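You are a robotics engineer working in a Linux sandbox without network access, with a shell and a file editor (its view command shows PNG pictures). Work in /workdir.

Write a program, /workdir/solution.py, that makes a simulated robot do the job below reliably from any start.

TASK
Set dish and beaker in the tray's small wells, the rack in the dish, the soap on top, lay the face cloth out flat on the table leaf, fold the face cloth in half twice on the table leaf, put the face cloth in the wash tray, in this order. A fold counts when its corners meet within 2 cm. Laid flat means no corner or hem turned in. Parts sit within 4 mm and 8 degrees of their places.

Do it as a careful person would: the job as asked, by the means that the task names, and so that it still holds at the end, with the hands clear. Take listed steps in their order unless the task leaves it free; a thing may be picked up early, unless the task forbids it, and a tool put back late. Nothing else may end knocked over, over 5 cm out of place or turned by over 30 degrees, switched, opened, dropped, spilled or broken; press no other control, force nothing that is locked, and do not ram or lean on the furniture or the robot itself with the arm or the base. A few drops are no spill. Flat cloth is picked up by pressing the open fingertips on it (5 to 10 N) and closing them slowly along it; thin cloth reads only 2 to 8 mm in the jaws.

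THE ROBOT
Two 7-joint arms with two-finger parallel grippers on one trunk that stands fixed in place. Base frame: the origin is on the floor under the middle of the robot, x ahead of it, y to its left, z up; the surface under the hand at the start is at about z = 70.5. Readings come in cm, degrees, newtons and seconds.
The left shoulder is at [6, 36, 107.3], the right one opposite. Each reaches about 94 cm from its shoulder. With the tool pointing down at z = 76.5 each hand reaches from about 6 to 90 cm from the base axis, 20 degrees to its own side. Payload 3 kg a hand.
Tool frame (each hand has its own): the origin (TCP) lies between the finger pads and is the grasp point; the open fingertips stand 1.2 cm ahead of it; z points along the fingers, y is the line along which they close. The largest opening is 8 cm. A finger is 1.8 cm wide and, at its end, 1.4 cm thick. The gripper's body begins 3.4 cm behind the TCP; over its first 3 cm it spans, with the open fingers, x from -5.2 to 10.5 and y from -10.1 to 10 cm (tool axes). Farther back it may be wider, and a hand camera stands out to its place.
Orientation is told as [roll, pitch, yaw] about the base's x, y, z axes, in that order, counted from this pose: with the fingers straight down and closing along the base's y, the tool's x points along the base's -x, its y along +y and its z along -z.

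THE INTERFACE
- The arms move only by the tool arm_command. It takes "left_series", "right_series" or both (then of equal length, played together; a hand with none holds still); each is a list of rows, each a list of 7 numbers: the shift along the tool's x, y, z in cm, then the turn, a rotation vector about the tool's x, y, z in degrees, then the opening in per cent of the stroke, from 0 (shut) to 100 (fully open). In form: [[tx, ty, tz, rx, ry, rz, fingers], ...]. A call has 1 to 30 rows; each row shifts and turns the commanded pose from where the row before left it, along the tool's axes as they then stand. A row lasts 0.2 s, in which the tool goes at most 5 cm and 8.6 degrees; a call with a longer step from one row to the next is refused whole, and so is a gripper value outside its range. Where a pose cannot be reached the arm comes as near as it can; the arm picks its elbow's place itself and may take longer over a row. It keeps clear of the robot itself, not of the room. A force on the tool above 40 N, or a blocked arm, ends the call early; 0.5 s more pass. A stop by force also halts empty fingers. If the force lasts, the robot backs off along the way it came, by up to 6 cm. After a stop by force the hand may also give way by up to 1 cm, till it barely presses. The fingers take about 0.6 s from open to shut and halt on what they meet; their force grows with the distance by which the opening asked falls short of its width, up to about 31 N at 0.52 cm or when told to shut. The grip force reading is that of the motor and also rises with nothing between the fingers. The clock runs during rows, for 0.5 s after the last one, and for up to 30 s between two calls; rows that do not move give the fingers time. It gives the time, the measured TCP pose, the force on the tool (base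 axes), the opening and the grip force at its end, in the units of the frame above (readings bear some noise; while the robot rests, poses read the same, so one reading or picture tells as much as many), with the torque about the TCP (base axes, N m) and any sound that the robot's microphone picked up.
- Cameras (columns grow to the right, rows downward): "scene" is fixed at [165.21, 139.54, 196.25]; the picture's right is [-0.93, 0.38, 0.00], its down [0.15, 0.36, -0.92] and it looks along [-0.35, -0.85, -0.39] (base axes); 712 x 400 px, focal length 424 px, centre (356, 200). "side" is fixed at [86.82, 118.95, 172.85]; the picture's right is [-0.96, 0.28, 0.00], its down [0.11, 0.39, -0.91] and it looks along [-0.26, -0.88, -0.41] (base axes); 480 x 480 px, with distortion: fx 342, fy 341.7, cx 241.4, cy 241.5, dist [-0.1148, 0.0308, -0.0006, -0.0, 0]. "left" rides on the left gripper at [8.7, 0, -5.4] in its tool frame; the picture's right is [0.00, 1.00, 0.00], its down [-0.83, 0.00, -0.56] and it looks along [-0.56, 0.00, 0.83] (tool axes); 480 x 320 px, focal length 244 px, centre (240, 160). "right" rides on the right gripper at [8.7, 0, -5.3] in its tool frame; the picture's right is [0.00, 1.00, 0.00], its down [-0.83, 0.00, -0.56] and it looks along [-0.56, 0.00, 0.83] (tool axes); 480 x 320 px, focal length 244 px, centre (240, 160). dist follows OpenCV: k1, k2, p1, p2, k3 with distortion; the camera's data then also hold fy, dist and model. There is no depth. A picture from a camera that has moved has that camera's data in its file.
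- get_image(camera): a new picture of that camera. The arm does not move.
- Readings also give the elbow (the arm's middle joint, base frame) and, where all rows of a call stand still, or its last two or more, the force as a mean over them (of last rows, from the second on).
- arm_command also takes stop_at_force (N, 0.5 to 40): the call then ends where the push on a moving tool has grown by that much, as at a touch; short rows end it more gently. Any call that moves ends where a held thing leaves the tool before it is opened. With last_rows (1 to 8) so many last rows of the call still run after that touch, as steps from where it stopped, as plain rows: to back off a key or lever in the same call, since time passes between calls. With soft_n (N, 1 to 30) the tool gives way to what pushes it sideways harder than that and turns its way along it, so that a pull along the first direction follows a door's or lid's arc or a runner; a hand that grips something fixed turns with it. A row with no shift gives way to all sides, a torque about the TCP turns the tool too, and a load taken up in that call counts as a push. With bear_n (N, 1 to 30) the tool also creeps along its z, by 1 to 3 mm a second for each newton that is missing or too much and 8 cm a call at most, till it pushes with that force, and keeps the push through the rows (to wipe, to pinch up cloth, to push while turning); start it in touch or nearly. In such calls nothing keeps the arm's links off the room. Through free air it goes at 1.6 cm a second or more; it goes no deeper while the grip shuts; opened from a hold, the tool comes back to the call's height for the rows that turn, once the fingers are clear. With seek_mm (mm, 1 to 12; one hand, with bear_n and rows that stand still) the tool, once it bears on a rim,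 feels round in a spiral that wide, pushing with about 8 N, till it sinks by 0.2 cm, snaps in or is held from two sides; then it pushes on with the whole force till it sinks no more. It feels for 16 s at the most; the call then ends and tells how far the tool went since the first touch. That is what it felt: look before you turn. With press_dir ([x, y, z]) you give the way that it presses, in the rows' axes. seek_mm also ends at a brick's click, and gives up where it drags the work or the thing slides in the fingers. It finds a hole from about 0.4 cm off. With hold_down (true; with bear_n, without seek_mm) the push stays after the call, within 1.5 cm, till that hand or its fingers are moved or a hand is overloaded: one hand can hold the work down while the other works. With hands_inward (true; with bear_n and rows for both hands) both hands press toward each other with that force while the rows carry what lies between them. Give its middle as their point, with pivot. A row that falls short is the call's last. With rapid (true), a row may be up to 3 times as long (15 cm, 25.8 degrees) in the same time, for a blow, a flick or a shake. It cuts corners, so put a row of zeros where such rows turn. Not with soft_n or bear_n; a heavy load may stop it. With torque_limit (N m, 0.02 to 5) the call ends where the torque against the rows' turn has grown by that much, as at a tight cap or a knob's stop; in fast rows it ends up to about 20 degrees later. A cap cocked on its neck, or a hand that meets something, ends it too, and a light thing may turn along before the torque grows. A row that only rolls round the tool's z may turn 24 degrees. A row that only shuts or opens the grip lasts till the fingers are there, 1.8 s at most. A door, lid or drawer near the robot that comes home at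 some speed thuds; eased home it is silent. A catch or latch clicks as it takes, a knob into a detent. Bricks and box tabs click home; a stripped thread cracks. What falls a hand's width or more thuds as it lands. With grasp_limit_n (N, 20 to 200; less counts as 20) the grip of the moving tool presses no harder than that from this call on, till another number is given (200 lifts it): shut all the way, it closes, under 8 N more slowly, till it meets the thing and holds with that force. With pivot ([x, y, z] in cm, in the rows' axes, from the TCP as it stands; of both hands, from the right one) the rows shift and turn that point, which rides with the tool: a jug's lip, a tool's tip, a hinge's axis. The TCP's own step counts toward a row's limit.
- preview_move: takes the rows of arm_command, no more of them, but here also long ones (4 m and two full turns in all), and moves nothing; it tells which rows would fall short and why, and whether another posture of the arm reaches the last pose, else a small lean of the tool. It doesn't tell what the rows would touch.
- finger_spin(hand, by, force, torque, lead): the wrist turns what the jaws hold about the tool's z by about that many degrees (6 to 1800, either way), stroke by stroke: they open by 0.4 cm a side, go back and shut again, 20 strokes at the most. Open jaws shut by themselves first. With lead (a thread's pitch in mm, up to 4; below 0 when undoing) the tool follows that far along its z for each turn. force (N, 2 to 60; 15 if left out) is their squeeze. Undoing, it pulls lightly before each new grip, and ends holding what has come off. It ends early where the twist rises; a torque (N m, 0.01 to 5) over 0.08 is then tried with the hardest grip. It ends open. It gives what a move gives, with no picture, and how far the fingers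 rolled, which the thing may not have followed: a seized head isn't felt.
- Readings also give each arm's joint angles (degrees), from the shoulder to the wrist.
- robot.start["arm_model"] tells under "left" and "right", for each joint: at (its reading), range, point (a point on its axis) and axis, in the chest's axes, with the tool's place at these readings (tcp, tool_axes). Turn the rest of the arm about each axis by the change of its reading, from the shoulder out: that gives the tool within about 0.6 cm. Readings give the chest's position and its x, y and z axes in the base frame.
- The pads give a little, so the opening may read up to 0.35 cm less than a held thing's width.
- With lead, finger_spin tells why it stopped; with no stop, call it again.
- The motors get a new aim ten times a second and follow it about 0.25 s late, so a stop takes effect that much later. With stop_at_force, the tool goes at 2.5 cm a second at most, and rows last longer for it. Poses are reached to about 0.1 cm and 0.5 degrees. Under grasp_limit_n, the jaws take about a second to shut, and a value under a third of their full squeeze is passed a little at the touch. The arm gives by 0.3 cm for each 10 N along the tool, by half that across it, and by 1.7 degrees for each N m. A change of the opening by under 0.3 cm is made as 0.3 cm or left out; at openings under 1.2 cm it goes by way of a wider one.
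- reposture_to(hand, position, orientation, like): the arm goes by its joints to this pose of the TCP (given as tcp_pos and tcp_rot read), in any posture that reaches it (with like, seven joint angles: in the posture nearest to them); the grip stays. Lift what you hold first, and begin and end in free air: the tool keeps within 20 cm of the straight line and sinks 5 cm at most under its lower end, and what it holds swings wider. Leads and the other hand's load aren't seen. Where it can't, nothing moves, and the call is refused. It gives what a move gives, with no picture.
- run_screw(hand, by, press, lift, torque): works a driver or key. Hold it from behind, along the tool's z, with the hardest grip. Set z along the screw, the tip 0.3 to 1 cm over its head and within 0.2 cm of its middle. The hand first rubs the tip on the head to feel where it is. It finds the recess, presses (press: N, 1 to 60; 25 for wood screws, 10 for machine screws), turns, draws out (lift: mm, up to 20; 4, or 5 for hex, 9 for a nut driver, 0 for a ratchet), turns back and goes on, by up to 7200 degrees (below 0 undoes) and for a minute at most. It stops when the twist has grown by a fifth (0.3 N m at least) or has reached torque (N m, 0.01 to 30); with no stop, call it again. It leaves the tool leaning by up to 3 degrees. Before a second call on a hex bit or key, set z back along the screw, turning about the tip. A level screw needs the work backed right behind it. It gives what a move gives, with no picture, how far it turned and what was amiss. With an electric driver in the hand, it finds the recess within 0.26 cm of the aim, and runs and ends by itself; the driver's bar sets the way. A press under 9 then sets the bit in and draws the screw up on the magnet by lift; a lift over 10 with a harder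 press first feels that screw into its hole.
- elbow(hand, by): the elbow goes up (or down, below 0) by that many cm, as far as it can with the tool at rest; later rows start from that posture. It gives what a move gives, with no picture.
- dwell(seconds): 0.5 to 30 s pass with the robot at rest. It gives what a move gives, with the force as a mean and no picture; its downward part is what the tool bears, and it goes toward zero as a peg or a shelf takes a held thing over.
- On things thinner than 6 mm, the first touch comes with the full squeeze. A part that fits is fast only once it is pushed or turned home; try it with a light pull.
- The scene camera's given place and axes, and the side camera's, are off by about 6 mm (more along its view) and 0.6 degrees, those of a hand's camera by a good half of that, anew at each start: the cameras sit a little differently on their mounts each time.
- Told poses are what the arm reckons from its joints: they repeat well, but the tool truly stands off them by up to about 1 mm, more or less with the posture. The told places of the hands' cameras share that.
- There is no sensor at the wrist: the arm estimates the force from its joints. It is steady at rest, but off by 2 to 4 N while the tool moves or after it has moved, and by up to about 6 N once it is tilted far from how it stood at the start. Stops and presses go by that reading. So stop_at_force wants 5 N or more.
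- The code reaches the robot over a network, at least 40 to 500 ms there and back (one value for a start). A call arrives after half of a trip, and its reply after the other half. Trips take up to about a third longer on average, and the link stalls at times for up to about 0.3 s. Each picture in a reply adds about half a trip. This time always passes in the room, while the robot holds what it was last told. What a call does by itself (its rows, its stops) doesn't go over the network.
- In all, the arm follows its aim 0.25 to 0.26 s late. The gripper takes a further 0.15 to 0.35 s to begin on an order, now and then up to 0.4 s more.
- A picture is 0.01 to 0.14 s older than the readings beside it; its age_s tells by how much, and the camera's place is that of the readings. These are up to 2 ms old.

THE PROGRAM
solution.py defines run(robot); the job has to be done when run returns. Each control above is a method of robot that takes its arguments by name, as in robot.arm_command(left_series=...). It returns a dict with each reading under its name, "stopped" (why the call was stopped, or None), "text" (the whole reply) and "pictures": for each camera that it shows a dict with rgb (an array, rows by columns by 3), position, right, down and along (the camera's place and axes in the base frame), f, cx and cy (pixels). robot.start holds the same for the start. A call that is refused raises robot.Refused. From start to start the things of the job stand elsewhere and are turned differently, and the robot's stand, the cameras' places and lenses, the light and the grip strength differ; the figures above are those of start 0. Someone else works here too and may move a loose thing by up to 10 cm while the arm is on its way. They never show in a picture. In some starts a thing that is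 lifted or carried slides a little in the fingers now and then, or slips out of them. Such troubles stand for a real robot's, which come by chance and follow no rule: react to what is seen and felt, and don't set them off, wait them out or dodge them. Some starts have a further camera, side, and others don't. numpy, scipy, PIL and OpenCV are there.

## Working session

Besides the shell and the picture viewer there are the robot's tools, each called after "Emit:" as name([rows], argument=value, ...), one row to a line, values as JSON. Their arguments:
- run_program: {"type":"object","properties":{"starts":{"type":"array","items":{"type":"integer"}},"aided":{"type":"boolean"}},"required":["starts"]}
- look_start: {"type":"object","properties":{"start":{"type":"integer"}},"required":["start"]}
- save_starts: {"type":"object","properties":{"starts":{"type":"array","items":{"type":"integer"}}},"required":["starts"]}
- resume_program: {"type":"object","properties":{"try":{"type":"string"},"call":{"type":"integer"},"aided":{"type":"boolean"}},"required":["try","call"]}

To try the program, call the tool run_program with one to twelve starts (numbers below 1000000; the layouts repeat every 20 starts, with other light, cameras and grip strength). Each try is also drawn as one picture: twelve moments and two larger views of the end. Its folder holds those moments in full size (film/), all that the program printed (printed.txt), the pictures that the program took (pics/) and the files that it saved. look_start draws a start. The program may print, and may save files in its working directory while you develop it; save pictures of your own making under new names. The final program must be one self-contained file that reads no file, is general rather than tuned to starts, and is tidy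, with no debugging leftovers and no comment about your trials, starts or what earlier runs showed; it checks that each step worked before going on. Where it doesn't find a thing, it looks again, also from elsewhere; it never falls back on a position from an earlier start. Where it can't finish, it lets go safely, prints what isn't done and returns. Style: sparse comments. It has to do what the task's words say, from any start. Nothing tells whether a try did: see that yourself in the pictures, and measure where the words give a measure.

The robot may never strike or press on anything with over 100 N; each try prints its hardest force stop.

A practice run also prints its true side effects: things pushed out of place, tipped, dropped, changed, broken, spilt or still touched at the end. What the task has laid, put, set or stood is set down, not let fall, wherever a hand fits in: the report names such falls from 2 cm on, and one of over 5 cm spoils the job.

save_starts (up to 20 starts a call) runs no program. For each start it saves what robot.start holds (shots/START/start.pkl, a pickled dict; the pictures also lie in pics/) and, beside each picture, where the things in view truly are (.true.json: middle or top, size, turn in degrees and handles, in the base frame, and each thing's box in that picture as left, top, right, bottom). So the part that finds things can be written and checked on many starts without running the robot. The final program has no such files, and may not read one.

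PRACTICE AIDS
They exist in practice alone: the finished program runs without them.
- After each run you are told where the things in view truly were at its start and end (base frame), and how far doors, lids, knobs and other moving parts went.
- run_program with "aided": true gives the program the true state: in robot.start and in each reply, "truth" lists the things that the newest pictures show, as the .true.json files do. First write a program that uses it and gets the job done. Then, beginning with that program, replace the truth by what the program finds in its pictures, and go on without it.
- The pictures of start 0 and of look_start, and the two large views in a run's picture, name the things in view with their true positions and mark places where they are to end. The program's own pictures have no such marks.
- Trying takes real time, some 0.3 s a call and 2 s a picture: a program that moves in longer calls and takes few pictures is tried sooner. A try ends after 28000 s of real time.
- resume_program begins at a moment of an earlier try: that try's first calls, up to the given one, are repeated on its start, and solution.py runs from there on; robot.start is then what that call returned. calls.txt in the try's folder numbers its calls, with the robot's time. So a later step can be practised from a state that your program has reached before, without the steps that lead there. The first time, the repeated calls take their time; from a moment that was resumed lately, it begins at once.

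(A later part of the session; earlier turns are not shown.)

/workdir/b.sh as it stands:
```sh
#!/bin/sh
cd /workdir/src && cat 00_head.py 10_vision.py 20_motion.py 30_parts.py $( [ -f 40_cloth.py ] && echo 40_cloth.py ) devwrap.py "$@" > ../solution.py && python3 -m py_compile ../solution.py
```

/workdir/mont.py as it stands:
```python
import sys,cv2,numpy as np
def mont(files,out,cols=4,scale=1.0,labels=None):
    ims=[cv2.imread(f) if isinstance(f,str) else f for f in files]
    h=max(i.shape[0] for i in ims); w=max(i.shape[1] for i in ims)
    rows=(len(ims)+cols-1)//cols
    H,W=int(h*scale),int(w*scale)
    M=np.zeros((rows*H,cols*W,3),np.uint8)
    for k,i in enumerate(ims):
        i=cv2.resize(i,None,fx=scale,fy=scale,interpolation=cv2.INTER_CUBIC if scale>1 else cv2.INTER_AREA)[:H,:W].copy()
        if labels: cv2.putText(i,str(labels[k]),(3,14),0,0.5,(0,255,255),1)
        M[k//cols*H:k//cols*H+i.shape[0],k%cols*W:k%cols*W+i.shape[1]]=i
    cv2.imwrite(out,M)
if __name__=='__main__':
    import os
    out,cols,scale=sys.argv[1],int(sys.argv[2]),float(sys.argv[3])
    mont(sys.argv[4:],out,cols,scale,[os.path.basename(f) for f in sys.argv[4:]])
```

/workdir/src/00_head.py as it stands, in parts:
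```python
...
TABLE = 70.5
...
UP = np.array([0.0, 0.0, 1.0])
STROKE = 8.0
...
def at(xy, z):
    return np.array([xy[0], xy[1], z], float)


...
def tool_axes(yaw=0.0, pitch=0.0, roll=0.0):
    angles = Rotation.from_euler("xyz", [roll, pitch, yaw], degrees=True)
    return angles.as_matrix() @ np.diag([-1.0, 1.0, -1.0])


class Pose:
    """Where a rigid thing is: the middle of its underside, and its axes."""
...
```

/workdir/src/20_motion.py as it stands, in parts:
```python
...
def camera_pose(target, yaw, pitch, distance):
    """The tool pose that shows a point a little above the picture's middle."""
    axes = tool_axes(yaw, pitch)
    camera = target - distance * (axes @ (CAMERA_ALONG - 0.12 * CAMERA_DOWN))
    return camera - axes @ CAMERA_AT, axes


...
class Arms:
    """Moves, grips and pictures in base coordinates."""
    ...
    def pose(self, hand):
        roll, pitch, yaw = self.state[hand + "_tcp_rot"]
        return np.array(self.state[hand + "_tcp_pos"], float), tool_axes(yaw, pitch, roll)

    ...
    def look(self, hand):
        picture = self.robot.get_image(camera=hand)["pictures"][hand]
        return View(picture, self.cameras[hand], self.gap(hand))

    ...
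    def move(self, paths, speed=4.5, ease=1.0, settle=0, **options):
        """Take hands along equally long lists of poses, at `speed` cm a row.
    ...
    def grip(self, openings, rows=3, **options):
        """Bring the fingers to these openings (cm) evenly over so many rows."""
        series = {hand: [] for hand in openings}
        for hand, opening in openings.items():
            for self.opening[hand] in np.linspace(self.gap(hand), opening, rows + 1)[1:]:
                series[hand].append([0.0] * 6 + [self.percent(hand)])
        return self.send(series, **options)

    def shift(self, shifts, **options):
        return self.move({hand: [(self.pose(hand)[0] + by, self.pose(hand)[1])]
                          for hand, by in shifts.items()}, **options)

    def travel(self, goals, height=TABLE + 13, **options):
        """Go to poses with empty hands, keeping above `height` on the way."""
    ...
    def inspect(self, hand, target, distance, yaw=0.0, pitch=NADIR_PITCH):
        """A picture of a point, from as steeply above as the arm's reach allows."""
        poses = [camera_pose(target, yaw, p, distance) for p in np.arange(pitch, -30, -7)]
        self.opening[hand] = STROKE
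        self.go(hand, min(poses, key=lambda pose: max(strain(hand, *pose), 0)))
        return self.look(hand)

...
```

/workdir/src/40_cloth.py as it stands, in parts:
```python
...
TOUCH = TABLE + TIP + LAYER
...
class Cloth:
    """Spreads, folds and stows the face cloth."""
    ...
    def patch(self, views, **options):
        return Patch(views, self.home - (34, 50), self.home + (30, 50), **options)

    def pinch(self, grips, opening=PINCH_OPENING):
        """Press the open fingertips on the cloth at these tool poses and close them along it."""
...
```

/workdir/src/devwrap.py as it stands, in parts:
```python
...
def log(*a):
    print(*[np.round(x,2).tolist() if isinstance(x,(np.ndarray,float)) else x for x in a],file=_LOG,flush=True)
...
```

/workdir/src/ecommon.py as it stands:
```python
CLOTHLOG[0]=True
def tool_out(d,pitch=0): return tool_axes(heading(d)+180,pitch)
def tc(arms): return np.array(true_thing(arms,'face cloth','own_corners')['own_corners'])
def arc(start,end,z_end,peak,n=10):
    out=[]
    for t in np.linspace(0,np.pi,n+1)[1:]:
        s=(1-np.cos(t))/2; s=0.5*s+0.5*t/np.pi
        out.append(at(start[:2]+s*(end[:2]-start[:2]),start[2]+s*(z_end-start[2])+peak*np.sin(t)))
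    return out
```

```bash
cd /workdir && cat runs/009_start9/log.txt | cut -c1-420; tail -30 runs/009_start9/calls.txt | cut -c1-200; ls runs/009_start9; cat lm.py; cat dev.py
```

```text
look 0 right <module>-run [([[46.4, 2.6, 70.8], [46.5, -27.1, 71.0], [75.6, -26.6, 71.4], [76.1, 2.2, 70.8]], 0.99, 71.5)]
  t316 travel-move 21  ('l', [74.78, 0.82, 74.96], [-0.2, 0.3, -134.7], [0.8, 0.3, -0.4], 3.81) ('r', [73.78, -24.96, 74.98], [0.0, 0.0, 90.3], [1.0, -0.9, 1.7], 3.86) 
  t317 pinch-move 4  ('l', [74.57, 0.61, 72.69], [-0.1, -0.2, -135.1], [0.0, -0.1, -0.5], 3.81) ('r', [73.9, -25.01, 72.64], [0.1, 0.0, 89.8], [0.2, -2.0, 0.9], 3.86) 
  t319 pinch-grip 4 {'bear_n': 7} ('l', [74.68, 0.56, 72.04], [0.0, -0.1, -135.1], [-1.7, 0.3, 7.3], 3.82) ('r', [73.95, -24.92, 72.07], [0.2, -0.1, 89.9], [-0.2, -1.0, 7.6], 3.58) 
  t326 pinch-grip 3 {'bear_n': 7} ('l', [74.7, 0.52, 72.04], [0.2, -0.3, -135.2], [-1.2, 0.5, 6.7], 0.47) ('r', [73.98, -24.91, 72.18], [0.0, -0.3, 89.9], [0.1, -1.6, 7.0], 0.47) 
{'left': 0.47, 'right': 0.47}
look 1 left <module>-run [([[47.7, 2.7, 70.8], [47.7, -27.2, 71.0], [74.2, -26.6, 70.9], [76.6, 2.1, 71.1]], 0.92, 72.1)]
look 2 right <module>-run [([[47.7, 2.7, 70.8], [47.7, -27.2, 71.0], [74.2, -26.6, 70.9], [76.6, 2.1, 71.1]], 0.92, 72.1)]
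  t330 run-move 18  ('l', [48.75, 0.97, 72.89], [0.0, 0.1, -134.8], [0.4, -3.5, 2.2], 0.44) ('r', [49.11, -25.46, 73.09], [0.2, 0.0, 89.9], [-0.5, 0.4, 1.0], 0.45) 
look 3 left <module>-run [([[47.3, 2.4, 70.8], [47.3, -27.0, 70.9], [49.2, -27.2, 71.8], [50.6, 2.6, 72.1]], 0.47, 73.0)]
look 4 right <module>-run [([[47.3, 2.4, 70.8], [47.3, -27.0, 70.9], [49.2, -27.2, 71.8], [50.6, 2.6, 72.1]], 0.47, 73.0)]
  t331 run-grip 1  ('l', [48.8, 1.03, 72.83], [0.1, 0.1, -134.8], [-1.0, 0.4, 1.5], 3.03) ('r', [49.15, -25.54, 73.1], [0.2, 0.0, 89.9], [-0.2, -2.1, 0.9], 2.95) 
  t333 shift-move 5  ('l', [48.87, 1.05, 79.71], [0.1, 0.1, -134.7], [-0.5, 1.0, -0.5], 3.04) ('r', [49.14, -25.53, 80.0], [0.2, 0.0, 89.9], [0.9, -0.8, 0.1], 2.95) 
look 5 left <module>-run [([[47.6, 2.4, 70.8], [47.3, -27.0, 70.8], [45.2, -26.2, 71.7], [46.1, 2.7, 71.4]], 0.51, 72.0)]
look 6 right <module>-run [([[47.6, 2.4, 70.8], [47.3, -27.0, 70.8], [45.2, -26.2, 71.7], [46.1, 2.7, 71.4]], 0.51, 72.0)]
  t338 travel-move 20  ('r', [61.41, -11.43, 93.26], [-0.2, 34.0, -0.1], [1.4, -1.2, -0.7], 8.0) ('l', [40.13, 51.98, 100.27], [0.2, 0.0, -0.3], [-0.9, -1.3, -0.2], 3.04) 
look 7 right run-inspect [([[47.6, 2.4, 70.8], [47.3, -27.0, 70.8], [45.2, -26.2, 71.7], [46.1, 2.7, 71.4]], 0.51, 72.0)]
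  t345 travel-move 27  ('r', [51.01, -21.15, 83.92], [-0.1, -4.6, 0.1], [0.5, -1.2, 0.9], 5.01) ('l', [54.88, -6.51, 85.88], [-0.1, -7.9, -137.4], [-0.7, 0.6, 0.1], 5.04)  left hand out of reach, approached as far as the arm can: row 20 (row 20: the arm would meet the other arm; short by 2.3 cm and 5.0 degrees)
  t346 pinch-move 24  ('r', [50.81, -21.48, 82.73], [-0.1, -5.7, 0.0], [2.6, -0.8, 0.4], 5.01) ('l', [55.29, -8.2, 84.71], [-0.1, -8.0, -141.3], [-0.8, 0.1, -0.8], 5.04)  left hand out of reach, approached as far as the arm can: row 3 (row 3: the arm would meet the other arm; short by 0.4 cm and 1.0 degrees)
  t348 pinch-grip 4 {'bear_n': 7} ('r', [50.9, -21.48, 81.93], [-0.1, -5.7, 0.0], [0.6, -2.3, 1.1], 5.01) ('l', [55.14, -8.34, 83.39], [-0.1, -8.0, -141.3], [-0.7, -0.4, 0.4], 5.04) 
  t350 pinch-grip 3 {'bear_n': 7} ('r', [50.97, -21.51, 81.49], [-0.1, -5.7, 0.0], [-0.5, -2.0, 1.2], 0.0) ('l', [55.11, -8.41, 82.98], [-0.1, -8.0, -141.3], [-0.1, 0.6, 0.4], 0.0) 
{'right': 0.0, 'left': 0.0}
look 8 left <module>-run [([[47.6, 2.4, 70.8], [47.3, -27.0, 70.8], [45.2, -26.2, 71.7], [46.1, 2.7, 71.4]], 0.51, 72.0)]
look 9 right <module>-run [([[47.6, 2.4, 70.8], [47.3, -27.0, 70.8], [45.2, -26.2, 71.7], [46.1, 2.7, 71.4]], 0.51, 72.0)]
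  t351 run-move 9  ('l', [55.09, -7.94, 84.23], [0.4, -8.9, -159.5], [0.2, -0.6, -0.6], 0.0) ('r', [50.91, -20.63, 83.29], [-0.1, -11.8, 0.0], [0.5, -1.3, 1.0], 0.0)  left hand out of reach, approached as far as the arm can: row 4 (row 4: joint 1, 2 at its end (1 is at the shoulder); short by 0.5 cm and 7.0 degrees)
look 10 left <module>-run [([[47.6, 2.4, 70.8], [47.3, -27.0, 70.8], [45.2, -26.2, 71.7], [46.1, 2.7, 71.4]], 0.51, 72.0)]
look 11 right <module>-run [([[47.6, 2.4, 70.8], [47.3, -27.0, 70.8], [45.2, -26.2, 71.7], [46.1, 2.7, 71.4]], 0.51, 72.0)]
  t353 run-move 15  ('l', [55.42, -7.47, 85.44], [0.2, -9.4, -164.2], [-0.6, 0.8, -0.5], 0.0) ('r', [50.61, -18.22, 85.27], [0.0, -13.1, -0.1], [0.8, -2.1, 0.5], 0.0)  left hand out of reach, approached as far as the arm can: row 2 (row 2: the arm would meet the other arm; short by 0.8 cm and 3.0 degrees)
look 12 left <module>-run [([[47.6, 2.4, 70.8], [47.3, -27.0, 70.8], [45.2, -26.2, 71.7], [46.1, 2.7, 71.4]], 0.51, 72.0)]
look 13 right <module>-run [([[47.6, 2.4, 70.8], [47.3, -27.0, 70.8], [45.2, -26.2, 71.7], [46.1, 2.7, 71.4]], 0.51, 72.0)]
  t355 run-grip 1  ('l', [55.41, -7.47, 85.43], [0.2, -9.4, -164.2], [-0.9, 0.6, -0.4], 4.0) ('r', [50.62, -18.18, 85.25], [0.0, -13.2, 0.0], [0.0, -2.3, 1.2], 4.0) 
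  t356 shift-move 5  ('l', [55.34, -7.47, 92.42], [0.2, -9.4, -164.2], [0.6, 0.4, -1.4], 4.0) ('r', [50.58, -18.16, 92.19], [0.0, -13.2, 0.1], [-0.2, -2.0, 1.7], 4.0) 
look 14 left <module>-run [([[47.6, 2.4, 70.8], [47.3, -27.0, 70.8], [45.2, -26.2, 71.7], [46.1, 2.7, 71.4]], 0.51, 72.0)]
look 15 right <module>-run [([[47.6, 2.4, 70.8], [47.3, -27.0, 70.8], [45.2, -26.2, 71.7], [46.1, 2.7, 71.4]], 0.51, 72.0)]
  t359 travel-move 24  ('l', [56.71, -6.04, 90.72], [0.7, 4.2, -101.4], [0.4, 0.5, -0.6], 8.0) ('r', [46.2, -32.12, 95.46], [0.4, -7.8, 0.0], [0.7, -2.4, -0.3], 4.0)  left hand out of reach, approached as far as the arm can: row 10 (row 10: joint 1 at its end (1 is at the shoulder); short by 0.2 cm and 4.0 degrees)
look 16 left run-inspect [([[47.6, 2.4, 70.8], [47.3, -27.0, 70.8], [45.2, -26.2, 71.7], [46.1, 2.7, 71.4]], 0.51, 72.0)]
202 325.6 s arm_command
203 325.7 s get_image
204 325.8 s get_image
205 330.0 s arm_command
206 330.1 s get_image
207 330.2 s get_image
208 331.4 s arm_command
209 332.9 s arm_command
210 333.0 s get_image
211 333.1 s get_image
212 337.7 s arm_command
213 337.8 s get_image
214 345.0 s arm_command
215 346.2 s arm_command
216 347.6 s arm_command
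217 349.5 s arm_command
218 349.6 s get_image
219 349.7 s get_image
220 351.1 s arm_command
221 351.2 s get_image
222 351.3 s get_image
223 353.3 s arm_command
224 353.4 s get_image
225 353.5 s get_image
226 354.7 s arm_command
227 356.2 s arm_command
228 356.3 s get_image
229 356.4 s get_image
230 359.0 s arm_command
231 359.1 s get_image
L000_r_<module>-run.pkl
L001_l_<module>-run.pkl
L002_r_<module>-run.pkl
L003_l_<module>-run.pkl
L004_r_<module>-run.pkl
L005_l_<module>-run.pkl
L006_r_<module>-run.pkl
L007_r_run-inspect.pkl
L008_l_<module>-run.pkl
L009_r_<module>-run.pkl
L010_l_<module>-run.pkl
L011_r_<module>-run.pkl
L012_l_<module>-run.pkl
L013_r_<module>-run.pkl
L014_l_<module>-run.pkl
L015_r_<module>-run.pkl
L016_l_run-inspect.pkl
calls.txt
film
film.png
log.txt
pics
printed.txt
solution.py
import sys,pickle,glob,os,cv2,numpy as np
from mont import mont
out,cols,scale=sys.argv[1],int(sys.argv[2]),float(sys.argv[3])
ims=[];lab=[]
for f in sys.argv[4:]:
    r=pickle.load(open(f,'rb')); p=next(iter(r['pictures'].values()))
    im=p['rgb'][...,::-1].copy()
    im=np.clip(im*(110/max(40,np.percentile(im,70))),0,255).astype(np.uint8)
    for t in r.get('truth',[]):
        if t['name']=='face cloth':
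            for k,c in enumerate(t['own_corners']):
                d=np.array(c)-p['position']; z=d@p['along']
                if z>0:
                    u=(int(p['cx']+p['f']*(d@p['right'])/z),int(p['cy']+p['f']*(d@p['down'])/z))
                    cv2.circle(im,u,5,(0,0,255),1); cv2.putText(im,str(k),(u[0]+5,u[1]-5),0,0.4,(0,0,255),1)
    ims.append(im); lab.append(os.path.basename(os.path.dirname(f))[4:]+' '+os.path.basename(f)[:-4])
mont(ims,out,cols,scale,lab)
import pickle,glob,json,time,numpy as np,cv2
exec(open('src/00_head.py').read()); exec(open('src/10_vision.py').read())
from mont import mont
def load(f,mount=None):
    if not f.endswith('.pkl'): f=glob.glob('runs/'+f+'*.pkl')[0]
    r=pickle.load(open(f,'rb')); h=next(iter(r['pictures']))
    cam=Camera(); cam.mount=r['mount'] if mount is None else mount; cam.cast=r.get('cast')
    v=View(r['pictures'][h],cam,r['last'][h+'_finger_gap']); v.r=r; v.f=f
    return v
NAMES={TRAY:'wash tray',DISH:'soap dish',RACK:'soap rack',SOAP:'bar of soap',BEAKER:'beaker'}
def truth(s):
    out={}
    for f in glob.glob(f'shots/{s%20}/pics/*.true.json'):
        for t in json.load(open(f))['things']:
            for sh,n in NAMES.items():
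                if t['name']==n and 'centre' in t: out[sh]=Pose(at(t['centre'],70.5),t['yaw']+(90. if sh is TRAY else 0.))
    return out
def show(v,poses,k=2):
    im=cv2.resize(np.clip(v.image[...,::-1]*130,0,255).astype(np.uint8),None,fx=k,fy=k,interpolation=cv2.INTER_CUBIC)
    for sh,p in poses.items():
        if p is None: continue
        l,o,b=visible_edge(v,sh,p)
        for u in v.project(p.point(l))+b: cv2.circle(im,tuple(np.clip(np.round((u+.5)*k-.5),-99,9999).astype(int).tolist()),0,(0,0,255),-1)
        l,o,t,off,n=match_edge(v,sh,p,3)
        for u,e in zip(t,off):
            if abs(e)>1.3: cv2.circle(im,tuple(np.round((u+.5)*k-.5).astype(int).tolist()),1,(0,255,255),-1)
    return im
def tool(v):
    h=next(iter(v.r['pictures'])); l=v.r['last']; ro,pi,ya=l[h+'_tcp_rot']
    return np.array(l[h+'_tcp_pos']),tool_axes(ya,pi,ro)
```

```bash
cd /workdir
cat > src/e8.py <<'E'
def side(arms,target,hand='left',yaw=-60,pitch=-15,d=30):
    arms.opening[hand]=STROKE
    arms.travel({hand:camera_pose(target,yaw,pitch,d)}); arms.look(hand)
def run(robot):
    arms=Arms(robot); arms.truth=[]
    cl=Cloth(arms,Pose((59.5,21.5,TABLE),0.)); X,Y=cl.home
    arms.look('right'); C=tc(arms)   # 0 near left,1 near right,2 (top) right,3 (top) left
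    xm=53.3
    ax=tool_axes(0)
    log(cl.pinch({'right':(at((xm,C[0][1]-3.0),TOUCH+.5),ax)},5.0)); arms.look('right')
    P=[(p,ax) for p in arc(arms.pose('right')[0],np.array([xm,C[1][1]+3.5]),TOUCH+2,10.5)]
    arms.move({'right':P[:3]},speed=2.2);arms.look('right')
    side(arms,at((xm,0),TABLE+4),yaw=-90,d=34)
    arms.move({'right':P[3:]},speed=2.2); arms.look('right')
    arms.grip({'right':4},rows=1)
    arms.shift({'right':UP*7},speed=2); arms.look('right')
    arms.inspect('right',at((xm,Y-7),TABLE),24)
    print('done',arms.state['clock'],time.time()-_T0)
E
./b.sh ecommon.py e8.py
```

```text
(no output)
```

Emit:
resume_program(try="009_start9", call=213, aided=true)

```text
start 9: the program ran to its end; ended at 361 s after 17 calls; force stops 0; side effects: none; picture: runs/010_start9/film.png
truly, at the start (base frame, cm): soap dish middle [74.5, 3.1, 71.7], turned -87.0 degrees; soap rack middle [71.1, -10.3, 71.3], turned -92.0 degrees; bar of soap middle [64.7, -27.7, 71.6], turned 164.0 degrees; beaker middle [65.5, -0.6, 74.5], turned -108.0 degrees; face cloth middle [52.0, -9.5, 72.3], its own corners [[46.8, 2.7, 70.8], [44.0, -9.1, 70.9], [53.6, -23.3, 70.8], [56.1, 2.4, 70.9]], 36% lying open; table leaf top [60.5, -24.5, 70.5], turned -90.0 degrees; wash tray top [55.5, 21.5, 71.1], turned -90.0 degrees; wash tray middle [59.5, 21.5, 71.5], turned -90.0 degrees
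truly, at the end (base frame, cm): soap dish middle [69.7, 25.4, 72.3], turned -90.0 degrees; soap rack middle [69.8, 25.5, 73.1], turned 90.0 degrees; bar of soap middle [69.8, 25.6, 75.0], turned -89.0 degrees; beaker middle [69.8, 15.8, 75.1], turned -115.0 degrees; face cloth middle [53.5, -20.0, 71.7], its own corners [[47.2, -27.7, 71.7], [47.3, -25.1, 70.8], [45.1, -24.4, 71.3], [46.2, -29.9, 70.8]], 30% lying open; table leaf top [60.5, -24.5, 70.5], turned -90.0 degrees; wash tray top [55.4, 21.5, 71.1], turned -90.0 degrees; cotton wipe middle [89.0, -28.3, 70.7], its own corners [[84.9, -33.3, 70.6], [91.4, -34.0, 70.8], [93.0, -23.3, 70.6], [86.5, -22.6, 70.7]], 100% lying open; cotton wipe middle [92.6, -40.3, 72.6], its own corners [[93.0, -44.6, 72.4], [96.3, -38.8, 72.4], [96.4, -38.5, 72.6], [93.2, -44.3, 72.7]], 57% lying open; cotton wipe middle [92.2, -40.1, 72.1], its own corners [[91.7, -35.9, 72.1], [88.5, -41.7, 72.0], [88.4, -41.9, 72.2], [91.6, -36.1, 72.4]], 57% lying open; cotton wipe middle [92.5, -40.4, 71.5], its own corners [[93.1, -44.6, 71.4], [96.2, -38.8, 71.3], [96.3, -38.6, 71.6], [93.2, -44.4, 71.6]], 57% lying open; cotton wipe middle [92.2, -40.2, 71.0], its own corners [[91.7, -36.0, 70.9], [88.5, -41.8, 70.8], [88.4, -42.0, 71.1], [91.6, -36.2, 71.1]], 57% lying open; wash tray middle [59.4, 21.5, 71.5], turned -90.0 degrees; small drawer middle [94.2, -41.2, 71.9], turned -119.0 degrees
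done 360.9 216.76639771461487
```

```bash
cd /workdir && cat runs/010_start9/log.txt | cut -c1-260; python3 lm.py v/a.png 4 0.8 runs/010_start9/L*.pkl
```

```text
look 0 right <module>-run [([[47.6, 2.4, 70.8], [47.3, -27.0, 70.8], [45.2, -26.2, 71.7], [46.1, 2.7, 71.4]], 0.51, 72.0)]
  t340 travel-move 7  ('r', [53.35, -0.64, 75.46], [-0.2, 0.3, 0.3], [0.7, 0.3, 0.2], 5.01) 
  t341 pinch-move 4  ('r', [53.28, -0.62, 73.18], [0.2, -0.2, -0.1], [1.3, -1.6, 0.5], 5.01) 
  t343 pinch-grip 4 {'bear_n': 7} ('r', [53.3, -0.61, 72.49], [0.2, -0.2, -0.1], [1.1, -0.6, 3.1], 5.01) 
  t346 pinch-grip 3 {'bear_n': 7} ('r', [53.36, -0.52, 72.36], [0.1, -0.6, 0.0], [0.8, -0.5, 9.1], 1.0) 
{'right': 1.0}
look 1 right <module>-run [([[49.1, 2.9, 71.1], [47.3, -25.5, 70.8], [45.2, -24.7, 71.7], [47.8, 3.9, 71.5]], 0.48, 72.9)]
  t348 run-move 6  ('r', [53.3, -6.44, 80.89], [0.0, 0.4, -0.3], [1.9, -1.5, 0.1], 0.94) 
look 2 right <module>-run [([[49.0, -3.1, 78.9], [47.3, -25.5, 70.8], [45.2, -24.8, 71.7], [47.6, -1.9, 79.7]], 0.39, 81.2)]
  t352 travel-move 14  ('l', [53.28, 13.26, 96.75], [-0.2, -14.6, -90.0], [-0.1, 0.5, -1.1], 8.0) 
look 3 left run-side [([[48.9, -3.2, 78.8], [47.3, -25.5, 70.8], [45.2, -24.8, 71.7], [47.6, -2.0, 79.6]], 0.39, 81.2)]
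  t355 run-move 12  ('r', [53.32, -23.5, 74.14], [0.0, -0.2, -0.1], [0.5, -1.3, 2.3], 0.92) 
look 4 right <module>-run [([[48.3, -20.9, 73.0], [47.3, -25.5, 70.8], [45.2, -24.8, 71.4], [46.7, -20.3, 73.8]], 0.23, 75.7)]
  t356 run-grip 1  ('r', [53.3, -23.51, 74.07], [-0.1, -0.2, -0.1], [0.4, -1.6, 1.2], 4.02) 
  t357 shift-move 5  ('r', [53.33, -23.45, 81.07], [-0.1, -0.2, -0.1], [1.8, -1.7, 1.4], 4.02) 
look 5 right <module>-run [([[47.2, -27.7, 71.7], [47.3, -25.1, 70.8], [45.1, -24.4, 71.3], [46.2, -29.9, 70.8]], 0.3, 73.6)]
  t361 travel-move 14  ('r', [60.31, -18.55, 85.22], [0.0, 34.1, 0.0], [2.9, -1.1, 2.4], 8.0) ('l', [40.15, 52.08, 99.91], [-0.1, -0.3, 0.0], [0.8, 0.2, -0.1], 8.0) 
look 6 right run-inspect [([[47.2, -27.7, 71.7], [47.3, -25.1, 70.8], [45.1, -24.4, 71.3], [46.2, -29.9, 70.8]], 0.3, 73.6)]
```

View /workdir/v/a.png

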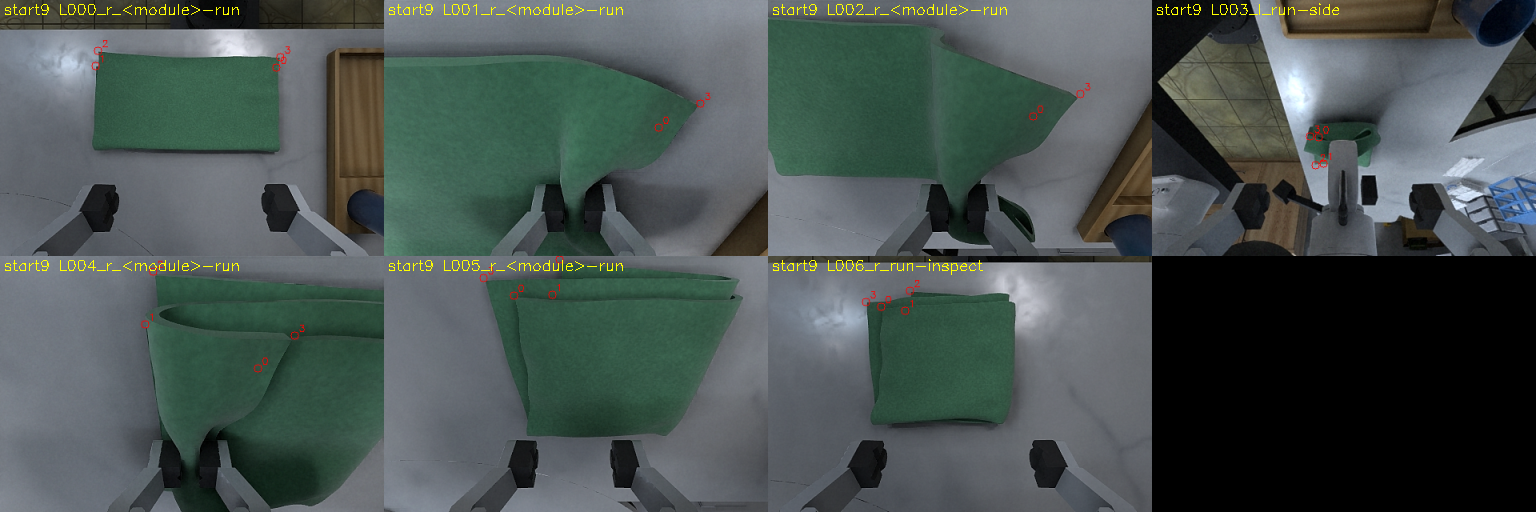

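```bash
cd /workdir
tail -1 runs/010_start9/calls.txt
cat > src/e9.py <<'E'
def side(arms,target,hand='left',yaw=-60,pitch=-15,d=30):
    arms.opening[hand]=STROKE
    arms.travel({hand:camera_pose(target,yaw,pitch,d)}); arms.look(hand)
def run(robot):
    arms=Arms(robot); arms.truth=[]
    cl=Cloth(arms,Pose((59.5,21.5,TABLE),0.)); X,Y=cl.home
    arms.look('right'); C=tc(arms)
    m=np.array([53.5,-20.3]); ax=tool_axes(-90)
    arms.travel({'right':camera_pose(at(m,TABLE+4),90,-25,30)})
    log(cl.pinch({'left':(at(m,TOUCH+1.2),ax)},5.5)); arms.look('left'); arms.look('right')
    arms.shift({'left':UP*10},speed=2); arms.look('left'); arms.look('right')
    w=np.array([55.3,21.5])
    arms.move({'left':[(at(w,83),ax)]},speed=3); arms.look('left')
    arms.travel({'right':camera_pose(at(w,TABLE+4),90,-20,32)})
    arms.move({'left':[(at(w,77.5),ax)]},speed=1); arms.look('right')
    arms.move({'left':[(at(w,74.5),ax)]},speed=1); arms.look('right')
    arms.grip({'left':6},rows=3)
    arms.shift({'left':UP*9},speed=2); arms.look('left')
    arms.inspect('left',at(w,TABLE),26)
    print('done',arms.state['clock'],time.time()-_T0)
E
./b.sh ecommon.py e9.py
```

```text
230 360.9 s get_image
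```

Emit:
resume_program(try="010_start9", call=230, aided=true)

```text
start 9: the program ran to its end; ended at 399 s after 23 calls; force stops 0; side effects: none; picture: runs/011_start9/film.png
truly, at the start (base frame, cm): soap dish middle [74.5, 3.1, 71.7], turned -87.0 degrees; soap rack middle [71.1, -10.3, 71.3], turned -92.0 degrees; bar of soap middle [64.7, -27.7, 71.6], turned 164.0 degrees; beaker middle [65.5, -0.6, 74.5], turned -108.0 degrees; face cloth middle [52.0, -9.5, 72.3], its own corners [[46.8, 2.7, 70.8], [44.0, -9.1, 70.9], [53.6, -23.3, 70.8], [56.1, 2.4, 70.9]], 36% lying open; table leaf top [60.5, -24.5, 70.5], turned -90.0 degrees; wash tray top [55.5, 21.5, 71.1], turned -90.0 degrees; wash tray middle [59.5, 21.5, 71.5], turned -90.0 degrees
truly, at the end (base frame, cm): soap dish middle [69.7, 25.4, 72.3], turned -90.0 degrees; soap rack middle [69.8, 25.5, 73.1], turned 90.0 degrees; bar of soap middle [69.8, 25.6, 75.0], turned -89.0 degrees; beaker middle [69.8, 15.8, 75.1], turned -115.0 degrees; face cloth middle [56.1, 21.7, 73.1], its own corners [[50.6, 13.9, 71.6], [55.4, 17.0, 71.4], [53.8, 16.7, 71.4], [54.2, 12.1, 71.5]], 24% lying open; table leaf top [60.5, -24.5, 70.5], turned -90.0 degrees; wash tray top [55.4, 21.5, 71.1], turned -90.0 degrees; wash tray middle [59.4, 21.5, 71.5], turned -90.0 degrees
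done 399.1 250.8942151069641
```

```bash
cd /workdir && cat runs/011_start9/log.txt | cut -c1-260; python3 lm.py v/a.png 4 0.8 runs/011_start9/L*.pkl
```

```text
look 0 right <module>-run [([[47.2, -27.7, 71.7], [47.3, -25.1, 70.8], [45.1, -24.4, 71.3], [46.2, -29.9, 70.8]], 0.3, 73.6)]
  t365 travel-move 16  ('r', [53.54, -34.02, 91.78], [-0.3, -25.2, 90.5], [0.6, -3.1, 0.3], 8.0) 
  t370 travel-move 20  ('l', [53.36, -20.24, 76.22], [-0.3, 0.0, -89.9], [0.8, 1.1, 1.1], 5.5) 
  t371 pinch-move 4  ('l', [53.53, -20.38, 73.9], [-0.2, 0.0, -89.9], [0.0, 0.9, 1.0], 5.5) 
  t373 pinch-grip 4 {'bear_n': 7} ('l', [53.53, -20.39, 73.23], [-0.2, 0.0, -89.9], [-0.2, 1.9, 3.1], 5.5) 
  t376 pinch-grip 3 {'bear_n': 7} ('l', [53.54, -20.41, 73.02], [0.1, -0.3, -89.9], [0.0, 1.0, 7.1], 1.4) 
{'left': 1.4}
look 1 left <module>-run [([[48.2, -27.1, 71.7], [48.7, -24.9, 70.8], [46.7, -24.0, 71.6], [46.9, -29.2, 70.8]], 0.25, 74.1)]
look 2 right <module>-run [([[48.2, -27.1, 71.7], [48.7, -24.9, 70.8], [46.7, -24.0, 71.6], [46.9, -29.2, 70.8]], 0.25, 74.1)]
  t378 shift-move 6  ('l', [53.51, -20.37, 82.63], [0.1, -0.1, -89.9], [-0.4, -0.2, -1.4], 1.39) 
look 3 left <module>-run [([[50.2, -27.6, 78.6], [53.1, -25.0, 75.4], [51.8, -24.9, 74.8], [50.8, -29.5, 75.8]], 0.15, 83.7)]
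look 4 right <module>-run [([[50.1, -27.6, 78.6], [53.1, -25.0, 75.4], [51.8, -24.9, 74.8], [50.5, -29.5, 75.9]], 0.15, 83.7)]
  t381 run-move 15  ('l', [55.44, 21.44, 83.09], [-0.2, -0.2, -90.1], [0.9, 0.3, -1.3], 1.39) 
look 5 left <module>-run [([[52.0, 14.3, 79.0], [54.9, 16.8, 75.9], [53.7, 16.9, 75.2], [52.5, 12.3, 76.3]], 0.16, 84.1)]
  t386 travel-move 11  ('r', [55.23, 5.97, 94.18], [0.5, -20.3, 89.8], [2.3, -0.2, -0.1], 8.0)  right hand out of reach, approached as far as the arm can: row 11 (row 11: the arm would meet the other arm; short by 1.8 cm and 0.0 degrees)
  t388 run-move 7  ('l', [55.27, 21.51, 77.48], [0.1, 0.4, -90.0], [0.8, -0.2, 0.7], 1.38) 
look 6 right <module>-run [([[50.9, 14.5, 74.0], [55.3, 16.9, 71.4], [53.6, 16.8, 71.4], [52.4, 12.3, 71.4]], 0.17, 78.6)]
  t390 run-move 4  ('l', [55.39, 21.46, 74.79], [0.1, -0.1, -90.1], [1.3, 0.1, 6.2], 1.36) 
look 7 right <module>-run [([[50.2, 14.8, 72.4], [55.4, 16.9, 71.4], [53.8, 16.8, 71.4], [53.1, 12.2, 71.4]], 0.2, 76.2)]
  t393 run-grip 3  ('l', [55.45, 21.48, 75.06], [0.2, -0.1, -90.1], [0.0, 0.8, -0.2], 5.95) 
  t395 shift-move 6  ('l', [55.35, 21.53, 83.47], [-0.1, -0.2, -90.2], [0.5, -0.3, -1.2], 5.97) 
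look 8 left <module>-run [([[50.6, 13.9, 71.6], [55.4, 17.0, 71.4], [53.8, 16.7, 71.4], [54.2, 12.1, 71.5]], 0.24, 76.0)]
  t399 travel-move 15  ('l', [62.6, 21.53, 87.3], [0.2, 34.1, 0.3], [-0.1, 1.3, -0.6], 7.97) ('r', [39.91, -52.03, 99.89], [0.1, -0.2, 0.1], [1.0, 0.5, 0.8], 8.0) 
look 9 left run-inspect [([[50.6, 13.9, 71.6], [55.4, 17.0, 71.4], [53.8, 16.7, 71.4], [54.2, 12.1, 71.5]], 0.24, 76.0)]
```

View /workdir/v/a.png

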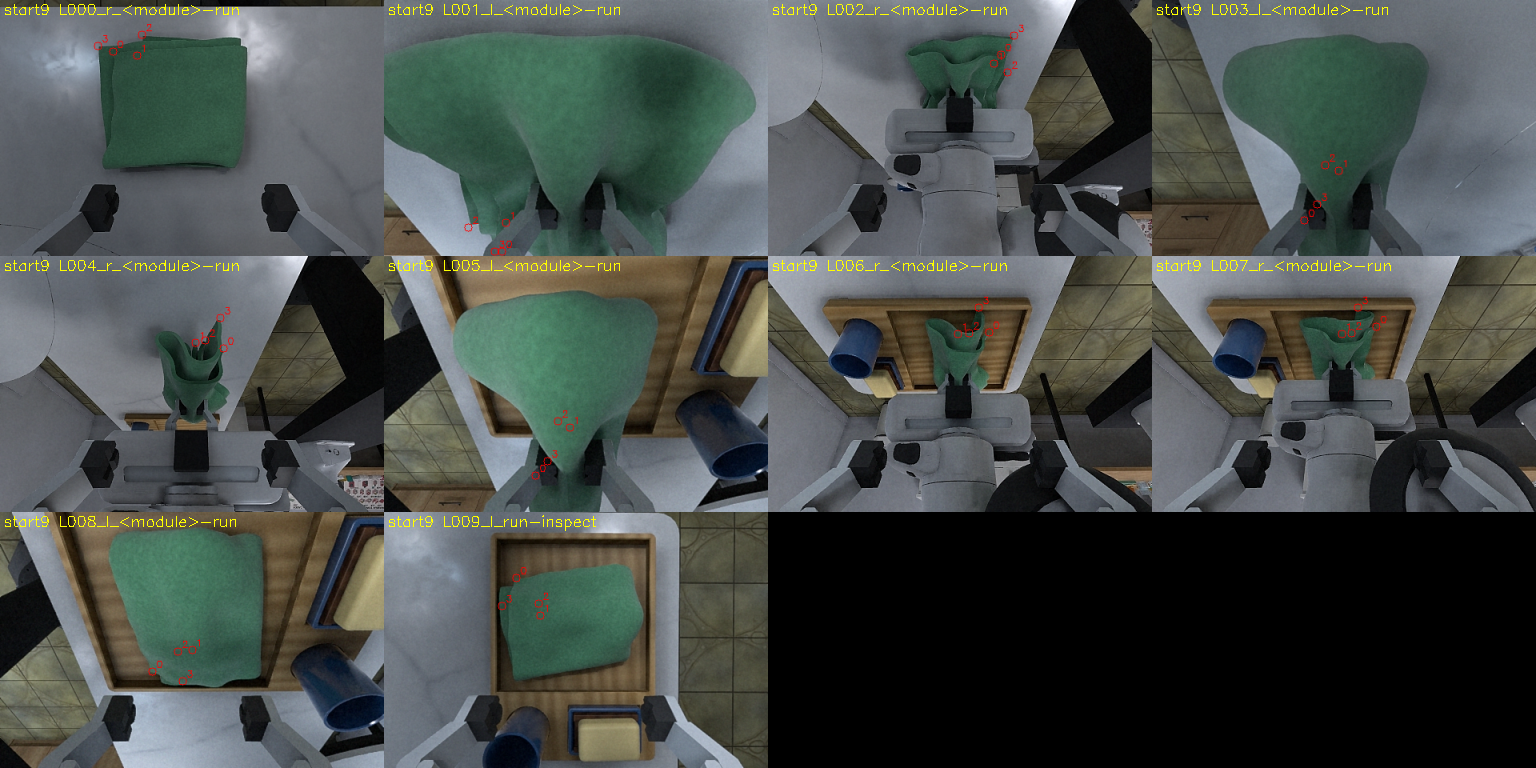

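```bash
cd /workdir
cat > src/e10.py <<'E'
def run(robot):
    arms=Arms(robot); arms.truth=[]
    cl=Cloth(arms,Pose((59.5,21.5,TABLE),0.)); X,Y=cl.home
    v=arms.look('right'); C=tc(arms)
    P=cl.patch([v],z=TABLE+1.2); pts=P.points[abs(P.points[:,0]-53.5)<3]; ys=pts[pts[:,1]>-20,1].mean(); log('spine',ys,P.points.min(0),P.points.max(0))
    m=np.array([53.3,ys-3.9]); ax=tool_axes(0)
    arms.travel({'right':camera_pose(at(m,TABLE+2),60,-25,34)})
    log(cl.pinch({'left':(at(m,TOUCH+1.2),ax)},6.5)); arms.look('left'); arms.look('right')
    p=arms.pose('left')[0]
    arms.move({'left':[(at(m+(0,2.5),76),ax),(at(m+(0.5,8),77.5),ax)]},speed=1.5); arms.look('left'); arms.look('right')
    w=np.array([55.3,21.5])
    arms.move({'left':[(at(w-(0,16),77.5),ax),(at(w-(0,2),77.5),ax)]},speed=2); arms.look('left')
    arms.move({'left':[(at(w+(0,4),76.5),ax),(at(w+(0,5.5),74.3),ax)]},speed=1.5); arms.look('left')
    arms.grip({'left':5},rows=3)
    arms.shift({'left':UP*9},speed=2); arms.look('left')
    arms.inspect('left',at(w,TABLE),26)
    print('done',arms.state['clock'],time.time()-_T0)
E
./b.sh ecommon.py e10.py
```

```text
(no output)
```

Emit:
resume_program(try="010_start9", call=230, aided=true)

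```text
start 9: the program ran to its end; ended at 389 s after 20 calls; force stops 0; side effects: none; picture: runs/012_start9/film.png
truly, at the start (base frame, cm): soap dish middle [74.5, 3.1, 71.7], turned -87.0 degrees; soap rack middle [71.1, -10.3, 71.3], turned -92.0 degrees; bar of soap middle [64.7, -27.7, 71.6], turned 164.0 degrees; beaker middle [65.5, -0.6, 74.5], turned -108.0 degrees; face cloth middle [52.0, -9.5, 72.3], its own corners [[46.8, 2.7, 70.8], [44.0, -9.1, 70.9], [53.6, -23.3, 70.8], [56.1, 2.4, 70.9]], 36% lying open; table leaf top [60.5, -24.5, 70.5], turned -90.0 degrees; wash tray top [55.5, 21.5, 71.1], turned -90.0 degrees; wash tray middle [59.5, 21.5, 71.5], turned -90.0 degrees
truly, at the end (base frame, cm): soap dish middle [69.7, 25.4, 72.3], turned -90.0 degrees; soap rack middle [69.8, 25.5, 73.1], turned 90.0 degrees; bar of soap middle [69.8, 25.6, 75.0], turned -89.0 degrees; beaker middle [69.8, 15.8, 75.1], turned -115.0 degrees; face cloth middle [55.5, 23.8, 72.4], its own corners [[49.2, 16.1, 72.2], [49.4, 18.3, 71.4], [47.3, 19.3, 71.9], [48.7, 13.5, 71.4]], 29% lying open; table leaf top [60.5, -24.5, 70.5], turned -90.0 degrees; wash tray top [55.4, 21.5, 71.1], turned -90.0 degrees; wash tray middle [59.4, 21.5, 71.5], turned -90.0 degrees
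done 389.0 116.74605107307434
```

```bash
cd /workdir && cat runs/012_start9/log.txt | cut -c1-200; python3 lm.py v/a.png 4 0.8 runs/012_start9/L*.pkl
```

```text
look 0 right <module>-run [([[47.2, -27.7, 71.7], [47.3, -25.1, 70.8], [45.1, -24.4, 71.3], [46.2, -29.9, 70.8]], 0.3, 73.6)]
spine -12.22 [45.55, -29.25] [60.85, -12.15]
  t364 travel-move 13  ('r', [44.89, -30.83, 92.2], [-0.1, -24.9, 60.3], [1.3, 0.7, 0.7], 8.0) 
  t369 travel-move 19  ('l', [53.14, -16.15, 76.24], [0.1, 0.4, 0.0], [-0.4, 0.4, 0.8], 6.5) 
  t370 pinch-move 4  ('l', [53.31, -16.15, 73.83], [0.0, -0.1, 0.0], [0.9, 1.8, 0.6], 6.5) 
  t372 pinch-grip 4 {'bear_n': 7} ('l', [53.31, -16.16, 73.14], [-0.1, -0.1, 0.0], [0.0, 1.5, 3.5], 6.49) 
  t375 pinch-grip 3 {'bear_n': 7} ('l', [53.38, -16.25, 72.89], [-0.2, -0.1, 0.0], [0.3, -1.2, 7.7], 1.66) 
{'left': 1.66}
look 1 left <module>-run [([[47.7, -26.0, 72.2], [47.6, -23.5, 70.8], [45.4, -22.9, 71.5], [46.4, -28.1, 70.8]], 0.24, 74.5)]
look 2 right <module>-run [([[47.7, -26.0, 72.2], [47.6, -23.5, 70.8], [45.4, -22.9, 71.5], [46.4, -28.1, 70.8]], 0.24, 74.5)]
  t377 run-move 8  ('l', [53.68, -8.05, 77.17], [-0.1, 0.0, 0.0], [-0.2, 1.4, -1.2], 1.64) 
look 3 left <module>-run [([[47.5, -16.3, 71.5], [47.9, -13.5, 70.8], [45.8, -12.5, 70.8], [46.4, -18.5, 70.8]], 0.21, 78.5)]
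look 4 right <module>-run [([[47.5, -16.3, 71.5], [47.9, -13.5, 70.8], [45.8, -12.5, 70.8], [46.4, -18.5, 70.8]], 0.21, 78.5)]
  t381 run-move 15  ('l', [55.39, 19.6, 77.61], [0.1, -0.1, 0.0], [-0.4, 0.8, -0.3], 1.64) 
look 5 left <module>-run [([[48.8, 11.6, 73.5], [49.3, 14.1, 71.4], [47.4, 15.5, 71.5], [48.0, 9.0, 72.4]], 0.22, 79.0)]
  t383 run-move 7  ('l', [55.25, 26.97, 74.34], [0.0, -0.2, 0.0], [0.1, 0.0, 0.0], 1.62) 
look 6 left <module>-run [([[49.3, 17.4, 72.4], [49.5, 19.5, 71.4], [47.3, 20.6, 72.0], [48.5, 14.8, 71.4]], 0.24, 75.7)]
  t385 run-grip 3  ('l', [55.24, 26.97, 74.36], [0.1, 0.3, 0.0], [0.1, 0.5, 0.6], 5.04) 
  t386 shift-move 6  ('l', [55.29, 26.92, 83.33], [0.0, 0.1, -0.1], [0.4, 0.0, -0.7], 5.04) 
look 7 left <module>-run [([[49.2, 16.1, 72.2], [49.4, 18.3, 71.4], [47.3, 19.3, 71.9], [48.7, 13.5, 71.4]], 0.29, 74.4)]
  t389 travel-move 10  ('l', [62.5, 21.57, 87.18], [0.0, 34.0, 0.1], [-0.8, 0.8, -1.9], 8.0) ('r', [39.93, -52.03, 99.95], [0.5, -0.1, 0.0], [0.2, -0.7, 0.5], 8.0) 
look 8 left run-inspect [([[49.2, 16.1, 72.2], [49.4, 18.3, 71.4], [47.3, 19.3, 71.9], [48.7, 13.5, 71.4]], 0.29, 74.4)]
```

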